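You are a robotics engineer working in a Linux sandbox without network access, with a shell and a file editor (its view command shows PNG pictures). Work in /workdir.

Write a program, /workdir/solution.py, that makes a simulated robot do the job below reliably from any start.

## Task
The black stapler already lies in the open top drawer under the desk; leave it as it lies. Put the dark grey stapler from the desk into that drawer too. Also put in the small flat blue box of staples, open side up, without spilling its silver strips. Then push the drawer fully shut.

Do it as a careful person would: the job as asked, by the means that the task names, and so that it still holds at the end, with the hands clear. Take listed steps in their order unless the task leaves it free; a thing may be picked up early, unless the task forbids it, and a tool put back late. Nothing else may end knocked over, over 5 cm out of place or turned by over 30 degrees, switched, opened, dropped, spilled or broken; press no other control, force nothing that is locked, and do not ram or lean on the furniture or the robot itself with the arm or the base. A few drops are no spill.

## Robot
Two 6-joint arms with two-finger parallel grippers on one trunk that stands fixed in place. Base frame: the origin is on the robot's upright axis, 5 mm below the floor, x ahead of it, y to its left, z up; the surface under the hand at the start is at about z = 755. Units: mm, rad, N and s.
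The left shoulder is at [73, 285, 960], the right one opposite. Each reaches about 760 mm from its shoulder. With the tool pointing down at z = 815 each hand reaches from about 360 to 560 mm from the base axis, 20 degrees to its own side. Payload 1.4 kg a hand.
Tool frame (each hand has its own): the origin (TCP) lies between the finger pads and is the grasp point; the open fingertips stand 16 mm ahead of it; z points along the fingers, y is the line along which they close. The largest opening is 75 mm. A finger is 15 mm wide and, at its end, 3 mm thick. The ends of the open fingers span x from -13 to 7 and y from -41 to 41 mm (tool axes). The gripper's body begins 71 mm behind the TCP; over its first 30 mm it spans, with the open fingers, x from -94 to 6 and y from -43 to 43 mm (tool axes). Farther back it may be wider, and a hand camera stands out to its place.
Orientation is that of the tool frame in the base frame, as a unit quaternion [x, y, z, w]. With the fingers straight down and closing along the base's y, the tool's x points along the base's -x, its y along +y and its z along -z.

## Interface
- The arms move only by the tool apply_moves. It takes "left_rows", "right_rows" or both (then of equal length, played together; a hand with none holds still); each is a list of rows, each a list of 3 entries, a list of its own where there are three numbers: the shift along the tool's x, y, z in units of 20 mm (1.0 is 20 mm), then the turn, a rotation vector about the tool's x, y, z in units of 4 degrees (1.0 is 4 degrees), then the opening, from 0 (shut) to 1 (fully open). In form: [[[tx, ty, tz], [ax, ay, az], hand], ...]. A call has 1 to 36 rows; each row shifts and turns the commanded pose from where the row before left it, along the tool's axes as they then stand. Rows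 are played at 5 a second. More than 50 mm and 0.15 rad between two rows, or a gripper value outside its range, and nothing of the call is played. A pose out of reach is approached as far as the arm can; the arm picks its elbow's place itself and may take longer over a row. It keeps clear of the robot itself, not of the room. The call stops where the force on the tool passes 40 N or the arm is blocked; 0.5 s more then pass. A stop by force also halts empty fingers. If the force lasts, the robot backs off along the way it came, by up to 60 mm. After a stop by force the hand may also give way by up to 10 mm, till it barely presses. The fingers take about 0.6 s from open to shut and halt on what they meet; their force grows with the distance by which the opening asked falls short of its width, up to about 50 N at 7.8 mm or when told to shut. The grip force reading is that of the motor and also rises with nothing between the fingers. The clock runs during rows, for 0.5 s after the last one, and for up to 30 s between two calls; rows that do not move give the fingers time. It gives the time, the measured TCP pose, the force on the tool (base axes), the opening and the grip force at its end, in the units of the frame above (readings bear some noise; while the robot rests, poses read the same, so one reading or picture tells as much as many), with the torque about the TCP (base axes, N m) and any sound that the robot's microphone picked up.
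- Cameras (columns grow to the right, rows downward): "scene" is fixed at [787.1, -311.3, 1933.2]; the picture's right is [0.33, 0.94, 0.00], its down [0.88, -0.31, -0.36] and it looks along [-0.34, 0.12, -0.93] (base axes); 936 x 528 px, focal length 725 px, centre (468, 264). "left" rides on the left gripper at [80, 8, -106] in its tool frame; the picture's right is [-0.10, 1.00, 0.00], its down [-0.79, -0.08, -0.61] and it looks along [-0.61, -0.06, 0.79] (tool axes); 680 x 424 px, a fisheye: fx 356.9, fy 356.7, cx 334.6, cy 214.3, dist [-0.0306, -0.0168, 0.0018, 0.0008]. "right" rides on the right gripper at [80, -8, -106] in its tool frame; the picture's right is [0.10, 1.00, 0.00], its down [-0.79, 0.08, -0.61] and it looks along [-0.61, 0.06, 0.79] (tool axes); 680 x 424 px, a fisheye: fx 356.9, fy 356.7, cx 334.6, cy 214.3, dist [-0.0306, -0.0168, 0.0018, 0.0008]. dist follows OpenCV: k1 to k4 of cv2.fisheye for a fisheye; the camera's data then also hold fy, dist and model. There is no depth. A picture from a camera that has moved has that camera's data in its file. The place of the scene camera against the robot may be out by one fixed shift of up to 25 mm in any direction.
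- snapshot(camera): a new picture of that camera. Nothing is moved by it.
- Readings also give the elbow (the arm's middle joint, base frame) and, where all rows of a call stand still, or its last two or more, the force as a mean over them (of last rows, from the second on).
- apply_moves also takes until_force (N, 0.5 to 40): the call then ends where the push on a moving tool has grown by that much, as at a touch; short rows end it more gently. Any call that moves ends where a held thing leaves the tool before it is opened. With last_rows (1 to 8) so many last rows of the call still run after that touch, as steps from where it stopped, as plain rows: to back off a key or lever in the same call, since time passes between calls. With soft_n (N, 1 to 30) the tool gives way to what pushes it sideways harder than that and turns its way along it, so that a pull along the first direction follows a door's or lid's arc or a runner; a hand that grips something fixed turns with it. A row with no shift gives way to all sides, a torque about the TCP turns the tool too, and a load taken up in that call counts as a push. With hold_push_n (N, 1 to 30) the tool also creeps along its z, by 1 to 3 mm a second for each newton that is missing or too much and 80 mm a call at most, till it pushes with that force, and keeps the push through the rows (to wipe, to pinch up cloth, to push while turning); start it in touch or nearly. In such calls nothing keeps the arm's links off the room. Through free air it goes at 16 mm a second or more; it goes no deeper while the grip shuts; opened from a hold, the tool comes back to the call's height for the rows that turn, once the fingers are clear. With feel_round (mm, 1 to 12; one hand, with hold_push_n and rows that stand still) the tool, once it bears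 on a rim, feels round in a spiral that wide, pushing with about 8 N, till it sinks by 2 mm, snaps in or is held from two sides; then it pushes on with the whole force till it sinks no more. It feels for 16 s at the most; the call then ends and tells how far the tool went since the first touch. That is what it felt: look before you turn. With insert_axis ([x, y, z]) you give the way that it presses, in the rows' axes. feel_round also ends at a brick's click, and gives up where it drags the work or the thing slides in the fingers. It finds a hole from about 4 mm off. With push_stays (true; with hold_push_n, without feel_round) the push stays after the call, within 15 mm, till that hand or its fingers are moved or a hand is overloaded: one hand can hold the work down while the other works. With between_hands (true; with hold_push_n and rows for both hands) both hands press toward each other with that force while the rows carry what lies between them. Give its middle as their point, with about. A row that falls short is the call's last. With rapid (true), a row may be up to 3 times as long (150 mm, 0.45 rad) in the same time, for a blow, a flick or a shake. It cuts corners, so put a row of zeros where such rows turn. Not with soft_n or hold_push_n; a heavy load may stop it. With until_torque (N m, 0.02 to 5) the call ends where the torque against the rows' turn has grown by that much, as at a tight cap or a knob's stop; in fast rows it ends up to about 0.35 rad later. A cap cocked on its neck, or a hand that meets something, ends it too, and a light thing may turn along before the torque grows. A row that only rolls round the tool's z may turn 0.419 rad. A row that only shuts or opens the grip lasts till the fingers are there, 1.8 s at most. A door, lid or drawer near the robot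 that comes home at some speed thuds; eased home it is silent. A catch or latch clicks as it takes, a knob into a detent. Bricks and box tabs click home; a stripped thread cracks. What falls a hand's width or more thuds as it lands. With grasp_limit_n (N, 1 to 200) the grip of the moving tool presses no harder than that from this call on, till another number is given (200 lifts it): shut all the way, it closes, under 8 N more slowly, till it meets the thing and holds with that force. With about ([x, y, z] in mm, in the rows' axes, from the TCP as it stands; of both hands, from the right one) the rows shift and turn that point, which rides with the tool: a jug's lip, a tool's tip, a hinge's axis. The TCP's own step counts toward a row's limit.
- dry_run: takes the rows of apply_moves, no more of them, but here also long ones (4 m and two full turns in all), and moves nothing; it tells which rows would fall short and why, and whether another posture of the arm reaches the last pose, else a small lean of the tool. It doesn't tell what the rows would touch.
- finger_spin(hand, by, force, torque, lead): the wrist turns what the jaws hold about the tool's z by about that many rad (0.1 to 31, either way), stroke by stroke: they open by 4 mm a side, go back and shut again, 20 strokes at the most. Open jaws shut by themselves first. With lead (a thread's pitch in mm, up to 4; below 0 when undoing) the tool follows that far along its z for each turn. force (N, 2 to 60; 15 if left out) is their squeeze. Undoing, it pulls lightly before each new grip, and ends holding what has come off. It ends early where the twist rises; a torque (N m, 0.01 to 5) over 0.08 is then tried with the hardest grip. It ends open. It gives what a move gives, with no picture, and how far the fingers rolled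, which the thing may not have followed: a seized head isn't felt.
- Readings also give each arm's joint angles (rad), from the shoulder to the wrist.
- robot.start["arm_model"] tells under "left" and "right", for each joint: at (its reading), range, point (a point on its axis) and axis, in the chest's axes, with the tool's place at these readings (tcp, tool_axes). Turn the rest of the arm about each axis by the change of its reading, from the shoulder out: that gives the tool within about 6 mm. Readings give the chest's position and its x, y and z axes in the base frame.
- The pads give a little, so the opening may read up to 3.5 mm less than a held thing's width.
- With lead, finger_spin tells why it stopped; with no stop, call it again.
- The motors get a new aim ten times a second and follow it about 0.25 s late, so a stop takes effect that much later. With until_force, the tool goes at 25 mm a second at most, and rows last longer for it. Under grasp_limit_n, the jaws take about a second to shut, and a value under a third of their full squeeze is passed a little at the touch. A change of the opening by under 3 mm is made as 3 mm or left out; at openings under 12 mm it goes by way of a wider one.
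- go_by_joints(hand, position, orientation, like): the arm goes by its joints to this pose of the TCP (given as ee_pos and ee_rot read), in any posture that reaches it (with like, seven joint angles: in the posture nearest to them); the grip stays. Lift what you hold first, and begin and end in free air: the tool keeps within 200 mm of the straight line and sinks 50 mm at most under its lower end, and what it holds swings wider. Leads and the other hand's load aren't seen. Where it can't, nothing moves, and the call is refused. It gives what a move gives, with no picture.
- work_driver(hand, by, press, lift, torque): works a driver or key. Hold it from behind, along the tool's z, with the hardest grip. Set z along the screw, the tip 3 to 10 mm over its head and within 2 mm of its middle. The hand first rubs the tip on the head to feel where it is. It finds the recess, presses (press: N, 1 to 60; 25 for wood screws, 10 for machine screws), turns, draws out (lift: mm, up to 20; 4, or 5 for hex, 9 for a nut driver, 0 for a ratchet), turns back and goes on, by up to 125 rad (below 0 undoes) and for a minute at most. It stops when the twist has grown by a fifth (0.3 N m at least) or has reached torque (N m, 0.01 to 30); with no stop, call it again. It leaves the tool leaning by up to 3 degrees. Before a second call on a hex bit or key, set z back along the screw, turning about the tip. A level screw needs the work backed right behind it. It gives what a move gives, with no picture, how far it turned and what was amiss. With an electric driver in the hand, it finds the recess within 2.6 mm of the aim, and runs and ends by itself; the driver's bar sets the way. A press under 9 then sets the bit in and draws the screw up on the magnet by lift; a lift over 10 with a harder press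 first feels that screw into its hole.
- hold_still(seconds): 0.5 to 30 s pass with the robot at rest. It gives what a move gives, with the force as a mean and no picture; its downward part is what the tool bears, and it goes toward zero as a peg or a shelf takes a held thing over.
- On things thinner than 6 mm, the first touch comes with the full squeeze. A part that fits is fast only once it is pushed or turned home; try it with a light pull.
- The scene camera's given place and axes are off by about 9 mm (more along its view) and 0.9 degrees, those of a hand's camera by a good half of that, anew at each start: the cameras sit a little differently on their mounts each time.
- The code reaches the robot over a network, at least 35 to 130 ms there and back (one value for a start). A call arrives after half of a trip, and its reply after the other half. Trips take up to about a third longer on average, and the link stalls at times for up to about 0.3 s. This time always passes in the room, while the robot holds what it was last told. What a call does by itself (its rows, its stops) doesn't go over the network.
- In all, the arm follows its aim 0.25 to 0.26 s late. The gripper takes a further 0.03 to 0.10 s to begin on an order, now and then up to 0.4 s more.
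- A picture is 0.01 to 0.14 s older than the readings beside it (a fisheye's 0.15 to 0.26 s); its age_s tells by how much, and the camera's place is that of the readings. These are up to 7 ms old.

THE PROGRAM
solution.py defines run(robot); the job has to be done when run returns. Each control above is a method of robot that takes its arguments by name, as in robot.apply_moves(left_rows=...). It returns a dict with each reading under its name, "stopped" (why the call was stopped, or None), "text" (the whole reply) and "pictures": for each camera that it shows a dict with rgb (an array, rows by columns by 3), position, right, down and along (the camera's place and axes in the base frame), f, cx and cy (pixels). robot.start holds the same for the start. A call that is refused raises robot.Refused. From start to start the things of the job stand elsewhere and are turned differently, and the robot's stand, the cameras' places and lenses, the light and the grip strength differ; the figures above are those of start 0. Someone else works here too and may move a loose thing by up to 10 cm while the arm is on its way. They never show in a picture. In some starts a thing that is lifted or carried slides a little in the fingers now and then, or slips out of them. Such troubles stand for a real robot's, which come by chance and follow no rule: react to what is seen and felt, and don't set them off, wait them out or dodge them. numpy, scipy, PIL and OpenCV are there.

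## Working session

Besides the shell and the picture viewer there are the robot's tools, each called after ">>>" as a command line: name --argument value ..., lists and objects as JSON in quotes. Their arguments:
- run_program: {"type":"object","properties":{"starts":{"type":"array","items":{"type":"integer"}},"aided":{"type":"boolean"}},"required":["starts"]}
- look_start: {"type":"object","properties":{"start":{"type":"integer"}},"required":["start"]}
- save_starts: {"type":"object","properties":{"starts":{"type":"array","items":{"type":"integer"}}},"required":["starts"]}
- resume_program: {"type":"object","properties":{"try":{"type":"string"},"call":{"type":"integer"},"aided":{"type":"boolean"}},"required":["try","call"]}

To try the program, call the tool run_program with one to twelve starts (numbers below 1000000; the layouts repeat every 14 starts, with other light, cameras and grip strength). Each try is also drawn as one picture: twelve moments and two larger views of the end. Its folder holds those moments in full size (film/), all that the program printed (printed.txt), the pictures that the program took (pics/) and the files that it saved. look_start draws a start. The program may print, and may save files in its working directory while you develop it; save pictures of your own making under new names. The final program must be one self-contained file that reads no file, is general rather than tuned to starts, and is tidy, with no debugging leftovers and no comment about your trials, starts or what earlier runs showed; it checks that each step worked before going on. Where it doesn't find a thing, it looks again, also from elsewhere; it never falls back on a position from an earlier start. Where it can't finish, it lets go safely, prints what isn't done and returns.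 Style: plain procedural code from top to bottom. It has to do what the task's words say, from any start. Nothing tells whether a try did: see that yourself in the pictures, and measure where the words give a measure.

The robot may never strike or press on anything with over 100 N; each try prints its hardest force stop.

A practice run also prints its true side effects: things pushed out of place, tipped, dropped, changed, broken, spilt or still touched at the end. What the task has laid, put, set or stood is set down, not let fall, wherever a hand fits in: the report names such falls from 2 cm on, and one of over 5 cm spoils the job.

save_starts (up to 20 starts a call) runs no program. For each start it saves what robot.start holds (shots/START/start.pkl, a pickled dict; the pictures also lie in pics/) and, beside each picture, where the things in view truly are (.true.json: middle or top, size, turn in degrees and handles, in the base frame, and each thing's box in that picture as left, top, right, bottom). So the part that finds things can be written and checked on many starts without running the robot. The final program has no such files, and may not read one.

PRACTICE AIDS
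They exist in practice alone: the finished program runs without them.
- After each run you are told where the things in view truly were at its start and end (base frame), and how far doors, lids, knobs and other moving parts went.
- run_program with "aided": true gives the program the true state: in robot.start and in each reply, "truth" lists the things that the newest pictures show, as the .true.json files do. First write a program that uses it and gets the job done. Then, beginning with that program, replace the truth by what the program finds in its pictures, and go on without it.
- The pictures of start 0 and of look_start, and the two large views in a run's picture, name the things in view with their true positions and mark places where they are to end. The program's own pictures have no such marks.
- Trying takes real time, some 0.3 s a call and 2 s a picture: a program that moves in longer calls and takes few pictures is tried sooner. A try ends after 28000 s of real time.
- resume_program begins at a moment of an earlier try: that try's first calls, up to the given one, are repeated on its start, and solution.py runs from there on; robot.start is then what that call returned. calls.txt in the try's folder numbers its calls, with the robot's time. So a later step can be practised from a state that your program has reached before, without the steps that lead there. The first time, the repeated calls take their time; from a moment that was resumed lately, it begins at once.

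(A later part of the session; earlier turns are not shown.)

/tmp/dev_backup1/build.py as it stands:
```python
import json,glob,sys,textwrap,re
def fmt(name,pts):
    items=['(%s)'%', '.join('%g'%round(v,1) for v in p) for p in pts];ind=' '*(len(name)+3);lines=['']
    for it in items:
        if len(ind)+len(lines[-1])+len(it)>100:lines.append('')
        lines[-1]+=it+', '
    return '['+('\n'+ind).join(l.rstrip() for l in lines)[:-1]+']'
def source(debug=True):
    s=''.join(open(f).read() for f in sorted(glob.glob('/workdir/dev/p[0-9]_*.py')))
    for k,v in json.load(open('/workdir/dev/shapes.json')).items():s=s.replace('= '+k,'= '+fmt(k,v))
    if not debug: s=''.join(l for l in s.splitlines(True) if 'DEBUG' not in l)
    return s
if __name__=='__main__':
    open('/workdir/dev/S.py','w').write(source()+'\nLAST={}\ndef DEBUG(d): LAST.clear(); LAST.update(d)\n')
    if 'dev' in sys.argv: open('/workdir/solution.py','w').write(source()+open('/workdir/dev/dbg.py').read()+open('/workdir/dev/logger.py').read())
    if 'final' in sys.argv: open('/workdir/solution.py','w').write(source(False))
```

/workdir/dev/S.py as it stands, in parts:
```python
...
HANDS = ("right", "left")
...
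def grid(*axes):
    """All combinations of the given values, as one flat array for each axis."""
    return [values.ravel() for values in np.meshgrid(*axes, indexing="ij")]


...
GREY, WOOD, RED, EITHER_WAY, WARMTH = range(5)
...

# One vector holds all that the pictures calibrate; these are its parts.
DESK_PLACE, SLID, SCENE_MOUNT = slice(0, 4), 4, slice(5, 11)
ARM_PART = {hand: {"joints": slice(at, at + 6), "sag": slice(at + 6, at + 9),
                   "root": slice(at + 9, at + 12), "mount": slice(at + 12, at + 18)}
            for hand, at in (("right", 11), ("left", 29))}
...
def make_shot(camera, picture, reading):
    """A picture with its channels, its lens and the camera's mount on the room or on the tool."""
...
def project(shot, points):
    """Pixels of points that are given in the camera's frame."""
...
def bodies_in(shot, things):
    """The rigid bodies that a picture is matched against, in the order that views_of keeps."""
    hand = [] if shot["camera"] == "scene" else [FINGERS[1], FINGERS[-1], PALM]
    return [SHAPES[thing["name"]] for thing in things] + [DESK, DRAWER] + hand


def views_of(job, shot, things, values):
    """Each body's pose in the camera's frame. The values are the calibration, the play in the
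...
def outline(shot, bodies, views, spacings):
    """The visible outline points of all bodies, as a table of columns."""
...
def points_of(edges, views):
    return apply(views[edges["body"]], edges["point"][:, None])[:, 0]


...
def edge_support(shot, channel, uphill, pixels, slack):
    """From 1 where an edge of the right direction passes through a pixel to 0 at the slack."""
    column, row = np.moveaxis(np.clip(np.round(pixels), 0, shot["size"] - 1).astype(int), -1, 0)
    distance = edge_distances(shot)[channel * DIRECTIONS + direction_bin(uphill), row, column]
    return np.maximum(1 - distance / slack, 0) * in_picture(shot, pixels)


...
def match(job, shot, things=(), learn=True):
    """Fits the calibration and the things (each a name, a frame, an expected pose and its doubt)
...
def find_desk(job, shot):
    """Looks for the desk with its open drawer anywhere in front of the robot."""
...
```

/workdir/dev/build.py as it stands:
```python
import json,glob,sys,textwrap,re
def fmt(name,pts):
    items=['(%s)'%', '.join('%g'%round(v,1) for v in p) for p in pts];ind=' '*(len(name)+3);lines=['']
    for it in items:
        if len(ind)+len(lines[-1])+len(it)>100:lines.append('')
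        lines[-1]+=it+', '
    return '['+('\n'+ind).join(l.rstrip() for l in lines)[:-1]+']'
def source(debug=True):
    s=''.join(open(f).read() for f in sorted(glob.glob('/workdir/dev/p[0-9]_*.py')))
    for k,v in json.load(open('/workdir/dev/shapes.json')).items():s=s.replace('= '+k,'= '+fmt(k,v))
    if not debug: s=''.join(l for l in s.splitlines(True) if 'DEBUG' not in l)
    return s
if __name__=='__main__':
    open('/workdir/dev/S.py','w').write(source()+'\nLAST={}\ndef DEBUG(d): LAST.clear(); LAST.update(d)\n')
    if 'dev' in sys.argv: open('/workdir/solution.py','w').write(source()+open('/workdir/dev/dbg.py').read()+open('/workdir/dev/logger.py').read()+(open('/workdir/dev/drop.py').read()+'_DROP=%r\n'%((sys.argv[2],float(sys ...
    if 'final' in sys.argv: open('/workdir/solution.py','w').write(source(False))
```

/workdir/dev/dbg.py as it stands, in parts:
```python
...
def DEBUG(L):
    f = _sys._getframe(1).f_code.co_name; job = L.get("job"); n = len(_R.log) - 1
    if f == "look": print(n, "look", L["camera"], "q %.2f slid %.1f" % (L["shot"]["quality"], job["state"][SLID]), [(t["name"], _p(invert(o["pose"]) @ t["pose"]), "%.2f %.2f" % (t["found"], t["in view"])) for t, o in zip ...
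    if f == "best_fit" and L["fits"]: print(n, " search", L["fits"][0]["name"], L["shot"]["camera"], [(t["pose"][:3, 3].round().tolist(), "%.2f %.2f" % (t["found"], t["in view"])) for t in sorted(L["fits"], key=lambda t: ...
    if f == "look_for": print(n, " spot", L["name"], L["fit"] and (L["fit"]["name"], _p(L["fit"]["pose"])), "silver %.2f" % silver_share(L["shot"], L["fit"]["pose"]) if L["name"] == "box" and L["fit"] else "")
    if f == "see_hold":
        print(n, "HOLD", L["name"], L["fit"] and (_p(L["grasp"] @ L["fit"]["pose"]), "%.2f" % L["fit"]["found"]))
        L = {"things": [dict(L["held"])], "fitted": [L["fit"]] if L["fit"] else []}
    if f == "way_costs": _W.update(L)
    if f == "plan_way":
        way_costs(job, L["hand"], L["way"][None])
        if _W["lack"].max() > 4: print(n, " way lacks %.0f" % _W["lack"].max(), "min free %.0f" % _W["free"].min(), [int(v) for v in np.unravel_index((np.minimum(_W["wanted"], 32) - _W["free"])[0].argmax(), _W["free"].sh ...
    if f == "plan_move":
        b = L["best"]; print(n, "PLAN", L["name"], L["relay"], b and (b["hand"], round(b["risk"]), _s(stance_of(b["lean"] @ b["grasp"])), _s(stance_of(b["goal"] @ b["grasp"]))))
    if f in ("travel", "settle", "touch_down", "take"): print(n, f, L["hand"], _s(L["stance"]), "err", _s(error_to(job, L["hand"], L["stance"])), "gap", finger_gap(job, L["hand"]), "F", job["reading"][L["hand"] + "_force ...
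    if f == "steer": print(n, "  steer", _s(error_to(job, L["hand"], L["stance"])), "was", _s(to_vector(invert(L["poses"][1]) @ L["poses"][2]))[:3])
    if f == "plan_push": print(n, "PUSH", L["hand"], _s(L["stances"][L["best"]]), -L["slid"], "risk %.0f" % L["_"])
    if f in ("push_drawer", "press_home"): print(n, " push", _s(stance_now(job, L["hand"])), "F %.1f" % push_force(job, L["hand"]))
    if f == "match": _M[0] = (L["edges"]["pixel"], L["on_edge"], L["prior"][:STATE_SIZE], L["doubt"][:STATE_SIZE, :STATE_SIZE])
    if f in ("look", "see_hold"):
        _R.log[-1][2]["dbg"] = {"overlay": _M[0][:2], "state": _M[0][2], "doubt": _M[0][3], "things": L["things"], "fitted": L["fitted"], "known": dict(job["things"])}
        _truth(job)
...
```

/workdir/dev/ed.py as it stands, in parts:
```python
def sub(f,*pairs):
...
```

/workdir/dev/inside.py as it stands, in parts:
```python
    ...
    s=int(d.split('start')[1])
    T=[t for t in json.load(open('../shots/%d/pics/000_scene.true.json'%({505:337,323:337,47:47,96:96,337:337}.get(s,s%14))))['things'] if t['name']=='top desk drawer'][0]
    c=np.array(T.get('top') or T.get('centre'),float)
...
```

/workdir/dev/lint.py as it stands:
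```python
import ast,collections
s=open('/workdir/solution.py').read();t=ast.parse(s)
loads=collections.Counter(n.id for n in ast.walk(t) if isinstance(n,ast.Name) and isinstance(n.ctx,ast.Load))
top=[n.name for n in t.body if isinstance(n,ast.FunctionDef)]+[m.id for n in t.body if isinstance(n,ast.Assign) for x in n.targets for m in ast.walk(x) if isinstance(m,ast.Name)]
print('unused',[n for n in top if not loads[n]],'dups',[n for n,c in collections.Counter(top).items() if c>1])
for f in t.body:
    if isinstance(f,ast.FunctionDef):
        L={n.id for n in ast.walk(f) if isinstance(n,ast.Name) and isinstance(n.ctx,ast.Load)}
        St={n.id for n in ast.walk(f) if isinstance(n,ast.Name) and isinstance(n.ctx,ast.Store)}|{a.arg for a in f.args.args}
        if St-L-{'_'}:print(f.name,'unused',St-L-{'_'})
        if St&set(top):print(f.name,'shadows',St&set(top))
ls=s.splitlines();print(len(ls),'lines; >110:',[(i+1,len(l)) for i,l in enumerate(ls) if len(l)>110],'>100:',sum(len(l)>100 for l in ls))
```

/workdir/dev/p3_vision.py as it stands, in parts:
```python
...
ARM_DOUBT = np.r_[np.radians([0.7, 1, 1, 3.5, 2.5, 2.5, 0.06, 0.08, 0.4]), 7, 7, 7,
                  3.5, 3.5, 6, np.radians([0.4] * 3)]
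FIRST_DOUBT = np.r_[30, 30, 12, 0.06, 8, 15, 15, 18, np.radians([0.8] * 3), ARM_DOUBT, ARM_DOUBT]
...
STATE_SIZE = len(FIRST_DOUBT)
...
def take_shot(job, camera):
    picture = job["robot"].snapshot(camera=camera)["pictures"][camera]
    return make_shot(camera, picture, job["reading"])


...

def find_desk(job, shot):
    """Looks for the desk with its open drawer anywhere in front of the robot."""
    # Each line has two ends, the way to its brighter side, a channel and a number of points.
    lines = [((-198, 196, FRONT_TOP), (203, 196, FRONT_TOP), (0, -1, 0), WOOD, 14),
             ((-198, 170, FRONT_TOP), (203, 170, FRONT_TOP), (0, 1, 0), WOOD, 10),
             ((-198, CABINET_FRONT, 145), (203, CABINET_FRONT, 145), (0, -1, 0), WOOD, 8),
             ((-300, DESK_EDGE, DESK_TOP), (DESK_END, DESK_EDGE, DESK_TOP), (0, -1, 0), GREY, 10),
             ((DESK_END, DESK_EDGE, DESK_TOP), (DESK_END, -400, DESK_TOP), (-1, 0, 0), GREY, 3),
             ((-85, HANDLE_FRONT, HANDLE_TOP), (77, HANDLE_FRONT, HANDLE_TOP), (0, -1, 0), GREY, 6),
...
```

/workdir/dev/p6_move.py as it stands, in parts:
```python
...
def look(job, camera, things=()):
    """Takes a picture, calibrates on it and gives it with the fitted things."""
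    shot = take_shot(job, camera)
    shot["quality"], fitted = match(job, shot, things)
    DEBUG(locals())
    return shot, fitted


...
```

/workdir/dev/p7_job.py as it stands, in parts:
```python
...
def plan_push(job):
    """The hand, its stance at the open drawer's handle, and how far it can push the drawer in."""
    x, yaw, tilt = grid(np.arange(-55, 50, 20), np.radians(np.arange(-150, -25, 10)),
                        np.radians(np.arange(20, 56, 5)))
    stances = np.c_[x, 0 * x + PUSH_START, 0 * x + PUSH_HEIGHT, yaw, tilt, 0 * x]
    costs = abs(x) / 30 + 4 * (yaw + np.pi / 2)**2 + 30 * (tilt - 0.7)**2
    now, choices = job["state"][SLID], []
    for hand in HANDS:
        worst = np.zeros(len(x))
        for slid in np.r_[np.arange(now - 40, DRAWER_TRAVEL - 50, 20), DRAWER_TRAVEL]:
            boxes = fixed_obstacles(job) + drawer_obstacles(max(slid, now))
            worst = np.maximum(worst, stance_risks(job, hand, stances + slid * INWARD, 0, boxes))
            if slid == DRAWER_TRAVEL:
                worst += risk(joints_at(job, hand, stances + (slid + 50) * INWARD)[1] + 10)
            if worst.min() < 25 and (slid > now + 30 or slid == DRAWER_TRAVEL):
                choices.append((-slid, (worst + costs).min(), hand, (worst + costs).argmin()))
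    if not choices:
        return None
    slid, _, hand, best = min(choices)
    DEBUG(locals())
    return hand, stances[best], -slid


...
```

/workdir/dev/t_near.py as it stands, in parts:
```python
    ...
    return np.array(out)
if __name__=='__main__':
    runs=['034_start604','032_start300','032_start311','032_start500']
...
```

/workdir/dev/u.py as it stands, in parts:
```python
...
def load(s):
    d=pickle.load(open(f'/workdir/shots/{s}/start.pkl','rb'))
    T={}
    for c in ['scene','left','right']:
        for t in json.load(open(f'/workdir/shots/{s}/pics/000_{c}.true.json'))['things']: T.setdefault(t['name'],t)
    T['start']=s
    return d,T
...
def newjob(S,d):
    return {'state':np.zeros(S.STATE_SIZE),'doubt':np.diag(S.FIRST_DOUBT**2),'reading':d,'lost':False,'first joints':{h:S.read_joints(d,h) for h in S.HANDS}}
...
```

View /workdir/dev/v622.png

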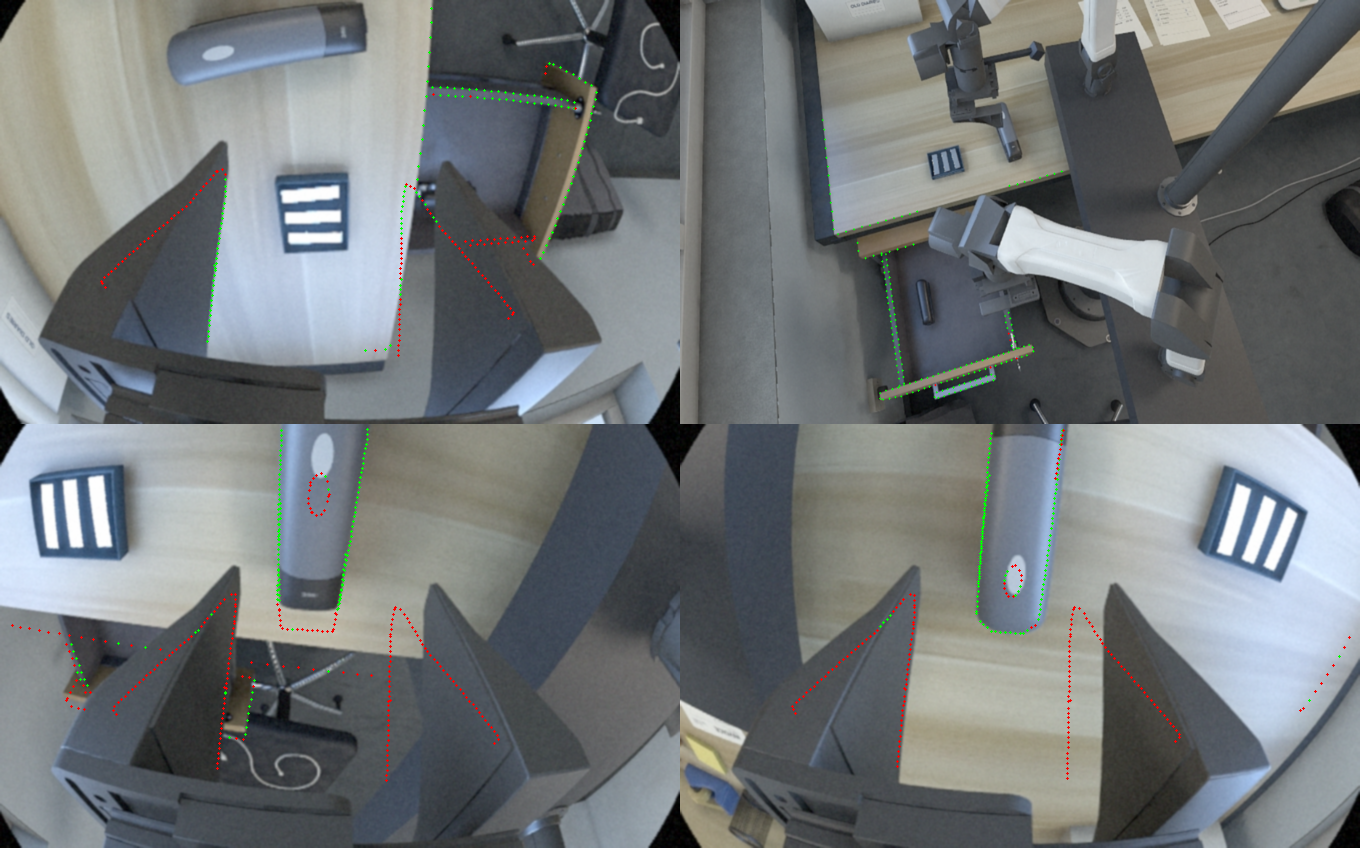

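```bash
cd /workdir/dev; export OMP_NUM_THREADS=1; ls ../shots | wc -l; cat > t_fing.py <<'E'
from u import *
import S,os,time
from multiprocessing import Pool
M=np.transpose(S.grid(np.arange(-15,15.1,1.5),np.arange(-15,15.1,1.5),np.arange(-30,31,3.)))
def vote(job,shot):
    views=S.views_of(job,shot,(),np.zeros(S.STATE_SIZE+6))[2:]
    e=S.outline(shot,S.bodies_in(shot,())[2:],views,[10]*3)
    px=S.project(shot,S.points_of(e,views)-M[:,None])
    return [S.edge_support(shot,c,e['uphill'],px,6).mean(1) for c in (S.GREY,S.EITHER_WAY)]
def one(s):
    d=pickle.load(open(f'/workdir/shots/{s}/start.pkl','rb')) if s!=622 else pickle.load(open('../runs/037_start622/log.pkl','rb'))[0][2]
    job=newjob(S,d);S.find_desk(job,S.make_shot('scene',d['pictures']['scene'],d));out=[]
    for h in S.HANDS:
        shot=S.make_shot(h,d['pictures'][h],d);q,_=S.match(job,shot);L=S.LAST
        f=[L['on_edge'][L['edges']['body']==k].mean() for k in (2,3)];m=L['values'][S.ARM_PART[h]['mount']]
        t=time.time();a,b=vote(job,shot);t=time.time()-t
        out.append(np.r_[s,h=='left',q,f,m[:3],M[a.argmax()],a.max(),M[(a+b).argmax()],(a+b).max()/2,t])
    return out
if __name__=='__main__':
    A=np.array(sum(Pool(2).map(one,sorted(map(int,os.listdir('../shots')))+[622]),[]));np.save('fing.npy',A)
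E
time python3 t_fing.py; cat > t.py <<'E'
from u import *
A=np.load('fing.npy')
for h in (0,1):
    B=A[A[:,1]==h];print('hand',h,len(B),'q',np.percentile(B[:,2],(0,5,50)),'fing',np.percentile(B[:,3:5].mean(1),(0,5,50)),'sd',B[:,12:15].std(0),'max',abs(B[:,12:15]).max(0),'score',np.percentile(B[:,15],(0,5,50)),'t',B[:,16].mean())
    d=B[:,5:8]-B[:,12:15];print(' diff',np.median(d,0),np.percentile(abs(d),90,axis=0))
    print(B[(abs(d)/[1,1,2]).max(1)>3][:14,:16])
E
python3 t.py
```

```text
161
hand 0 162 q [0.79 0.84 0.93] fing [0.43 0.66 0.76] sd [3.16 3.49 6.22] max [ 9.  10.5 21. ] score [0.6  0.68 0.77] t 0.03616732726862401
 diff [-0.01 -0.42 -0.07] [0.81 1.18 1.89]
[[622.     0.     0.84   0.07   0.78   3.81  12.73   4.56  -1.5   10.5   21.     0.68  -1.5   10.5   21.     0.71]]
hand 1 162 q [0.78 0.83 0.87] fing [0.55 0.61 0.7 ] sd [3.36 3.29 5.99] max [ 9.   7.5 18. ] score [0.49 0.57 0.72] t 0.03553000055713418
 diff [-0.27 -0.51  0.06] [0.99 1.1  2.03]
[]
real	3m10.853s
user	5m42.659s
sys	0m16.575s
```

```bash
cd /workdir/dev; export OMP_NUM_THREADS=1; python3 - <<'E'
from ed import sub
sub('p3_vision.py','''def find_desk(job, shot):''','''def find_fingers(job, shot):
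    """Looks how a hand's camera sits on its mount, by where the fingers show in its picture."""
    views = views_of(job, shot, (), np.zeros(STATE_SIZE + 6))[-3:]
    edges = outline(shot, bodies_in(shot, ())[-3:], views, [10] * 3)
    across, along = np.linspace(-18, 18, 25), np.linspace(-33, 33, 23)
    offsets = np.transpose(grid(across, across, along))
    pixels = project(shot, points_of(edges, views) - offsets[:, None])
    score = sum(edge_support(shot, channel, edges["uphill"], pixels, 6) for channel in (GREY, EITHER_WAY))
    job["state"][ARM_PART[shot["camera"]]["mount"]][:3] = offsets[score.mean(1).argmax()]


def find_desk(job, shot):''',
'3.5, 3.5, 6, np.radians([0.4] * 3)]','2, 2, 4, np.radians([0.4] * 3)]')
sub('p7_job.py','''    for hand in HANDS:
        look(job, hand)
''','''    for hand in HANDS:
        shot = take_shot(job, hand)
        find_fingers(job, shot)
        match(job, shot)
''')
sub('p6_move.py','''    shot["quality"], fitted = match(job, shot, things)
''','''    _, fitted = match(job, shot, things)
''')
sub('dbg.py','L["shot"]["quality"]','L["_"]')
sub('t_fing.py',"q,_=S.match(job,shot)","S.find_fingers(job,shot);q,_=S.match(job,shot)")
E
grep -n '"quality"' p*.py; python3 build.py dev
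```

```text
(no output)
```

>>> run_program --starts '[622]' --aided true

```text
start 622: the program ran to its end; ended at 361 s after 147 calls; force stops 0; side effects: none; picture: runs/038_start622/film.png
truly, at the start (base frame, mm): grey stapler middle [298.0, -267.0, 775.0], turned -171.0 degrees; top desk drawer top [534.0, 45.0, 479.0], turned -176.0 degrees; staple box middle [467.0, -227.0, 766.0], turned -176.0 degrees; top drawer middle [534.0, 59.0, 506.0], slid to 341.0 (shut 0.0, open 350.0); grey stapler lever middle [300.0, -275.0, 803.0], turned to -0.0 degrees (shut 0.0, open 10.0); grey stapler release button middle [288.0, -198.0, 774.0], slid to -0.0 (shut 0.0, open 3.0); staple strip middle [441.0, -231.0, 766.0], turned -173.0 degrees; staple strip middle [467.0, -228.0, 766.0], turned -176.0 degrees; staple strip middle [493.0, -225.0, 766.0], turned -179.0 degrees; drawer key middle [367.0, 215.0, 588.0], turned to 0.0 degrees (shut 0.0, open 90.0)
truly, at the end (base frame, mm): top drawer middle [560.0, -281.0, 506.0], slid to -0.0 (shut 0.0, open 350.0); desk lamp middle [199.0, -775.0, 987.0], turned -86.0 degrees; desk lamp switch middle [275.0, -816.0, 781.0], slid to -0.0 (shut 0.0, open 2.0); invoice top sheet middle [-79.0, -556.0, 759.0], its own corners [[-20.0, -442.0, 759.0], [-166.0, -461.0, 759.0], [-139.0, -669.0, 759.0], [8.0, -650.0, 759.0]], 100% lying open; invoice bottom sheet middle [-84.0, -553.0, 759.0], its own corners [[-27.0, -438.0, 759.0], [-173.0, -461.0, 759.0], [-140.0, -668.0, 759.0], [6.0, -645.0, 759.0]], 100% lying open; desk lamp cord middle [401.0, -838.0, 803.0]
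truly, parts that move: top drawer slides from 0 (shut) to 350 (open) mm: 341 at the start, -0 to 341 on the way, -0 at the end; grey stapler lever turns from 0 (shut) to 10 (open) degrees: -0 at the start, -0 to -0 on the way, -0 at the end; grey stapler release button slides from 0 (shut) to 3 (open) mm: -0 at the start, -0 to -0 on the way, -0 at the end; drawer key turns from 0 (shut) to 90 (open) degrees: 0 at the start, 0 to 0 on the way, 0 at the end; grey stapler tray slides from 0 (shut) to 82 (open) mm: 0.1 at the start, 0.1 to 0.1 on the way, 0.1 at the end; desk lamp switch slides from 0 (shut) to 2 (open) mm: -0 at the start, -0 to -0 on the way, -0 at the end; black stapler lever turns from 0 (shut) to 12 (open) degrees: -0 at the start, -0 to -0 on the way, -0 at the end; black stapler release button slides from 0 (shut) to 3 (open) mm: -0 at the start, -0 to -0 on the way, -0 at the end
Done: both things are in the drawer and it is shut. | cpu 167 s
```

>>> save_starts --starts '[1000,1001,1002,1003,1004,1005,1006,1007,1008,1009,1010,1011,1012,1013,1014,1015,1016,1017,1018,1019]'

```text
shots/1000: start.pkl, pics/000_scene.true.json, pics/000_right.true.json, pics/000_left.true.json
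shots/1001: start.pkl, pics/000_scene.true.json, pics/000_right.true.json, pics/000_left.true.json
shots/1002: start.pkl, pics/000_scene.true.json, pics/000_right.true.json, pics/000_left.true.json
shots/1003: start.pkl, pics/000_scene.true.json, pics/000_right.true.json, pics/000_left.true.json
shots/1004: start.pkl, pics/000_scene.true.json, pics/000_right.true.json, pics/000_left.true.json
shots/1005: start.pkl, pics/000_scene.true.json, pics/000_right.true.json, pics/000_left.true.json
shots/1006: start.pkl, pics/000_scene.true.json, pics/000_right.true.json, pics/000_left.true.json
shots/1007: start.pkl, pics/000_scene.true.json, pics/000_right.true.json, pics/000_left.true.json
shots/1008: start.pkl, pics/000_scene.true.json, pics/000_right.true.json, pics/000_left.true.json
shots/1009: start.pkl, pics/000_scene.true.json, pics/000_right.true.json, pics/000_left.true.json
shots/1010: start.pkl, pics/000_scene.true.json, pics/000_right.true.json, pics/000_left.true.json
shots/1011: start.pkl, pics/000_scene.true.json, pics/000_right.true.json, pics/000_left.true.json
shots/1012: start.pkl, pics/000_scene.true.json, pics/000_right.true.json, pics/000_left.true.json
shots/1013: start.pkl, pics/000_scene.true.json, pics/000_right.true.json, pics/000_left.true.json
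shots/1014: start.pkl, pics/000_scene.true.json, pics/000_right.true.json, pics/000_left.true.json
shots/1015: start.pkl, pics/000_scene.true.json, pics/000_right.true.json, pics/000_left.true.json
shots/1016: start.pkl, pics/000_scene.true.json, pics/000_right.true.json, pics/000_left.true.json
shots/1017: start.pkl, pics/000_scene.true.json, pics/000_right.true.json, pics/000_left.true.json
shots/1018: start.pkl, pics/000_scene.true.json, pics/000_right.true.json, pics/000_left.true.json
shots/1019: start.pkl, pics/000_scene.true.json, pics/000_right.true.json, pics/000_left.true.json
```

```bash
cd /workdir; grep -E "look |PLAN|None|HOLD|touch_down" runs/038_start622/out.txt | sed -E 's/\[\(.(stapler|box)., \[[^]]*\], /\1 /; s/ err .*//; s/slid [-0-9.]+//' | cut -c1-90 | head -75
```

```text
3 look scene q 0.97  []
4 look scene q 0.97  []
5 look scene q 0.97  []
5 PLAN stapler False ('left', 71, [-24.0, 0.0, 16.0, -0.0, 30.0, 0.0], [-36.6, 64.3, 16.0,
5 PLAN stapler True ('right', 57, [0.0, 0.0, 16.0, 180.0, -6.0, 0.0], [-312.0, -234.0, 296
8 look right q 0.84  stapler '0.96 1.41')]
10 look right q 0.83  stapler '0.97 1.31')]
12 look right q 0.86  stapler '0.99 1.23')]
18 touch_down right [-258.8, -291.5, 296.0, 94.6, -5.9, -0.0]
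21 HOLD stapler ([-0.2, 0.7, 1.1, 0.9, 0.3, 0.0], '0.99')
23 HOLD stapler ([-0.4, 0.9, 1.2, 0.9, 0.2, -0.1], '0.94')
29 touch_down right [-312.0, -234.0, 296.0, 45.0, -6.0, 0.0]
33 look right q 0.95  stapler '0.99 1.32')]
33 PLAN stapler False ('left', 28, [0.0, 0.0, 16.0, 180.0, -12.0, 0.0], [-13.6, 74.1, 16.0
36 look left q 0.96  stapler '0.78 1.62')]
36  spot box None 
38 look left q 1.00  stapler '0.77 1.62')]
41 look left q 0.97  stapler '0.83 1.56')]
47 touch_down left [-313.4, -236.8, 295.6, 44.8, -11.9, 0.1]
51 HOLD stapler ([-0.9, -1.1, 0.7, -1.1, 0.2, -0.2], '0.94')
56 look scene q 0.98  []
56  spot stapler None 
57 look right q 0.85  []
57  spot stapler None 
58 look left q 0.89  []
58 PLAN stapler False ('left', 27, [0.0, 0.0, 16.0, 180.0, -12.0, 0.0], [-13.6, 74.1, 16.0
60 look left q 0.97  stapler '0.84 1.66')]
60  spot box None 
62 look left q 0.97  stapler '0.85 1.64')]
65 look left q 0.97  stapler '0.88 1.60')]
72 touch_down left [-275.7, -203.7, 295.6, 41.1, -12.0, -0.1]
76 HOLD stapler ([0.5, -1.3, 0.6, -1.0, 0.4, -0.2], '0.95')
79 HOLD stapler ([2.5, -0.9, -2.6, -1.0, -0.7, 0.0], '0.88')
81 HOLD stapler ([2.4, -1.6, -2.6, -1.0, -1.1, 0.0], '0.83')
88 touch_down left [-13.6, 74.1, 19.2, -135.0, -12.0, 0.0]
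92 look left q 0.82  stapler '0.58 1.62')]
92  spot stapler None 
93 look scene q 0.98  []
93  spot stapler None 
94 look right q 0.88  []
94  spot stapler None 
95 look left q 0.80  []
95  spot stapler None 
97 look scene q 0.98  []
97 PLAN box False ('right', 9, [-15.0, 0.0, 16.0, -0.0, 12.0, 0.0], [-94.6, -57.9, 16.0, -
99 look right q 0.88  box '1.00 0.99')]
101 look right q 0.88  box '1.00 0.99')]
103 look right q 0.90  box '1.00 0.99')]
109 touch_down right [-102.9, -264.9, 295.7, -0.1, 12.1, 0.1]
112 HOLD box ([-1.4, 0.1, -0.4, -0.4, -0.4, -0.3], '1.00')
115 HOLD box ([-1.6, 0.9, 1.4, -0.8, -1.0, -0.3], '1.00')
117 HOLD box ([-1.1, 0.2, -1.0, -0.0, 1.9, -0.2], '0.99')
123 touch_down right [-94.6, -57.9, 18.4, 0.0, 12.0, 0.0]
127 look right q 0.76  box '1.00 0.67')]
128 look scene q 0.98  []
128  spot box None 
129 look right q 0.74  []
132 look left q 0.83  []
145 look left q 0.74  []
146 look scene q 0.99  []
```

```bash
cd /workdir/dev; export OMP_NUM_THREADS=1; python3 t_fing.py; python3 t.py; python3 build.py final; python3 lint.py; cp ../solution.py final_039.py; md5sum ../solution.py
```

```text
hand 0 182 q [0.79 0.85 0.93] fing [0.58 0.66 0.76] sd [3.18 3.46 6.17] max [ 9.  10.5 21. ] score [0.6  0.68 0.77] t 0.035327331050411685
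 diff [-0.07 -0.35 -0.23] [0.58 0.88 1.82]
[]
hand 1 182 q [0.78 0.83 0.87] fing [0.53 0.6  0.69] sd [3.41 3.2  5.99] max [ 9.   7.5 18. ] score [0.49 0.57 0.72] t 0.03528989671350836
 diff [-0.23 -0.32 -0.01] [0.73 0.93 1.86]
[]
unused ['run'] dups ['SHAPES']
1613 lines; >110: [] >100: 46
9a8fd245d6a11a33cfb4c177d67c9ebc  ../solution.py
```

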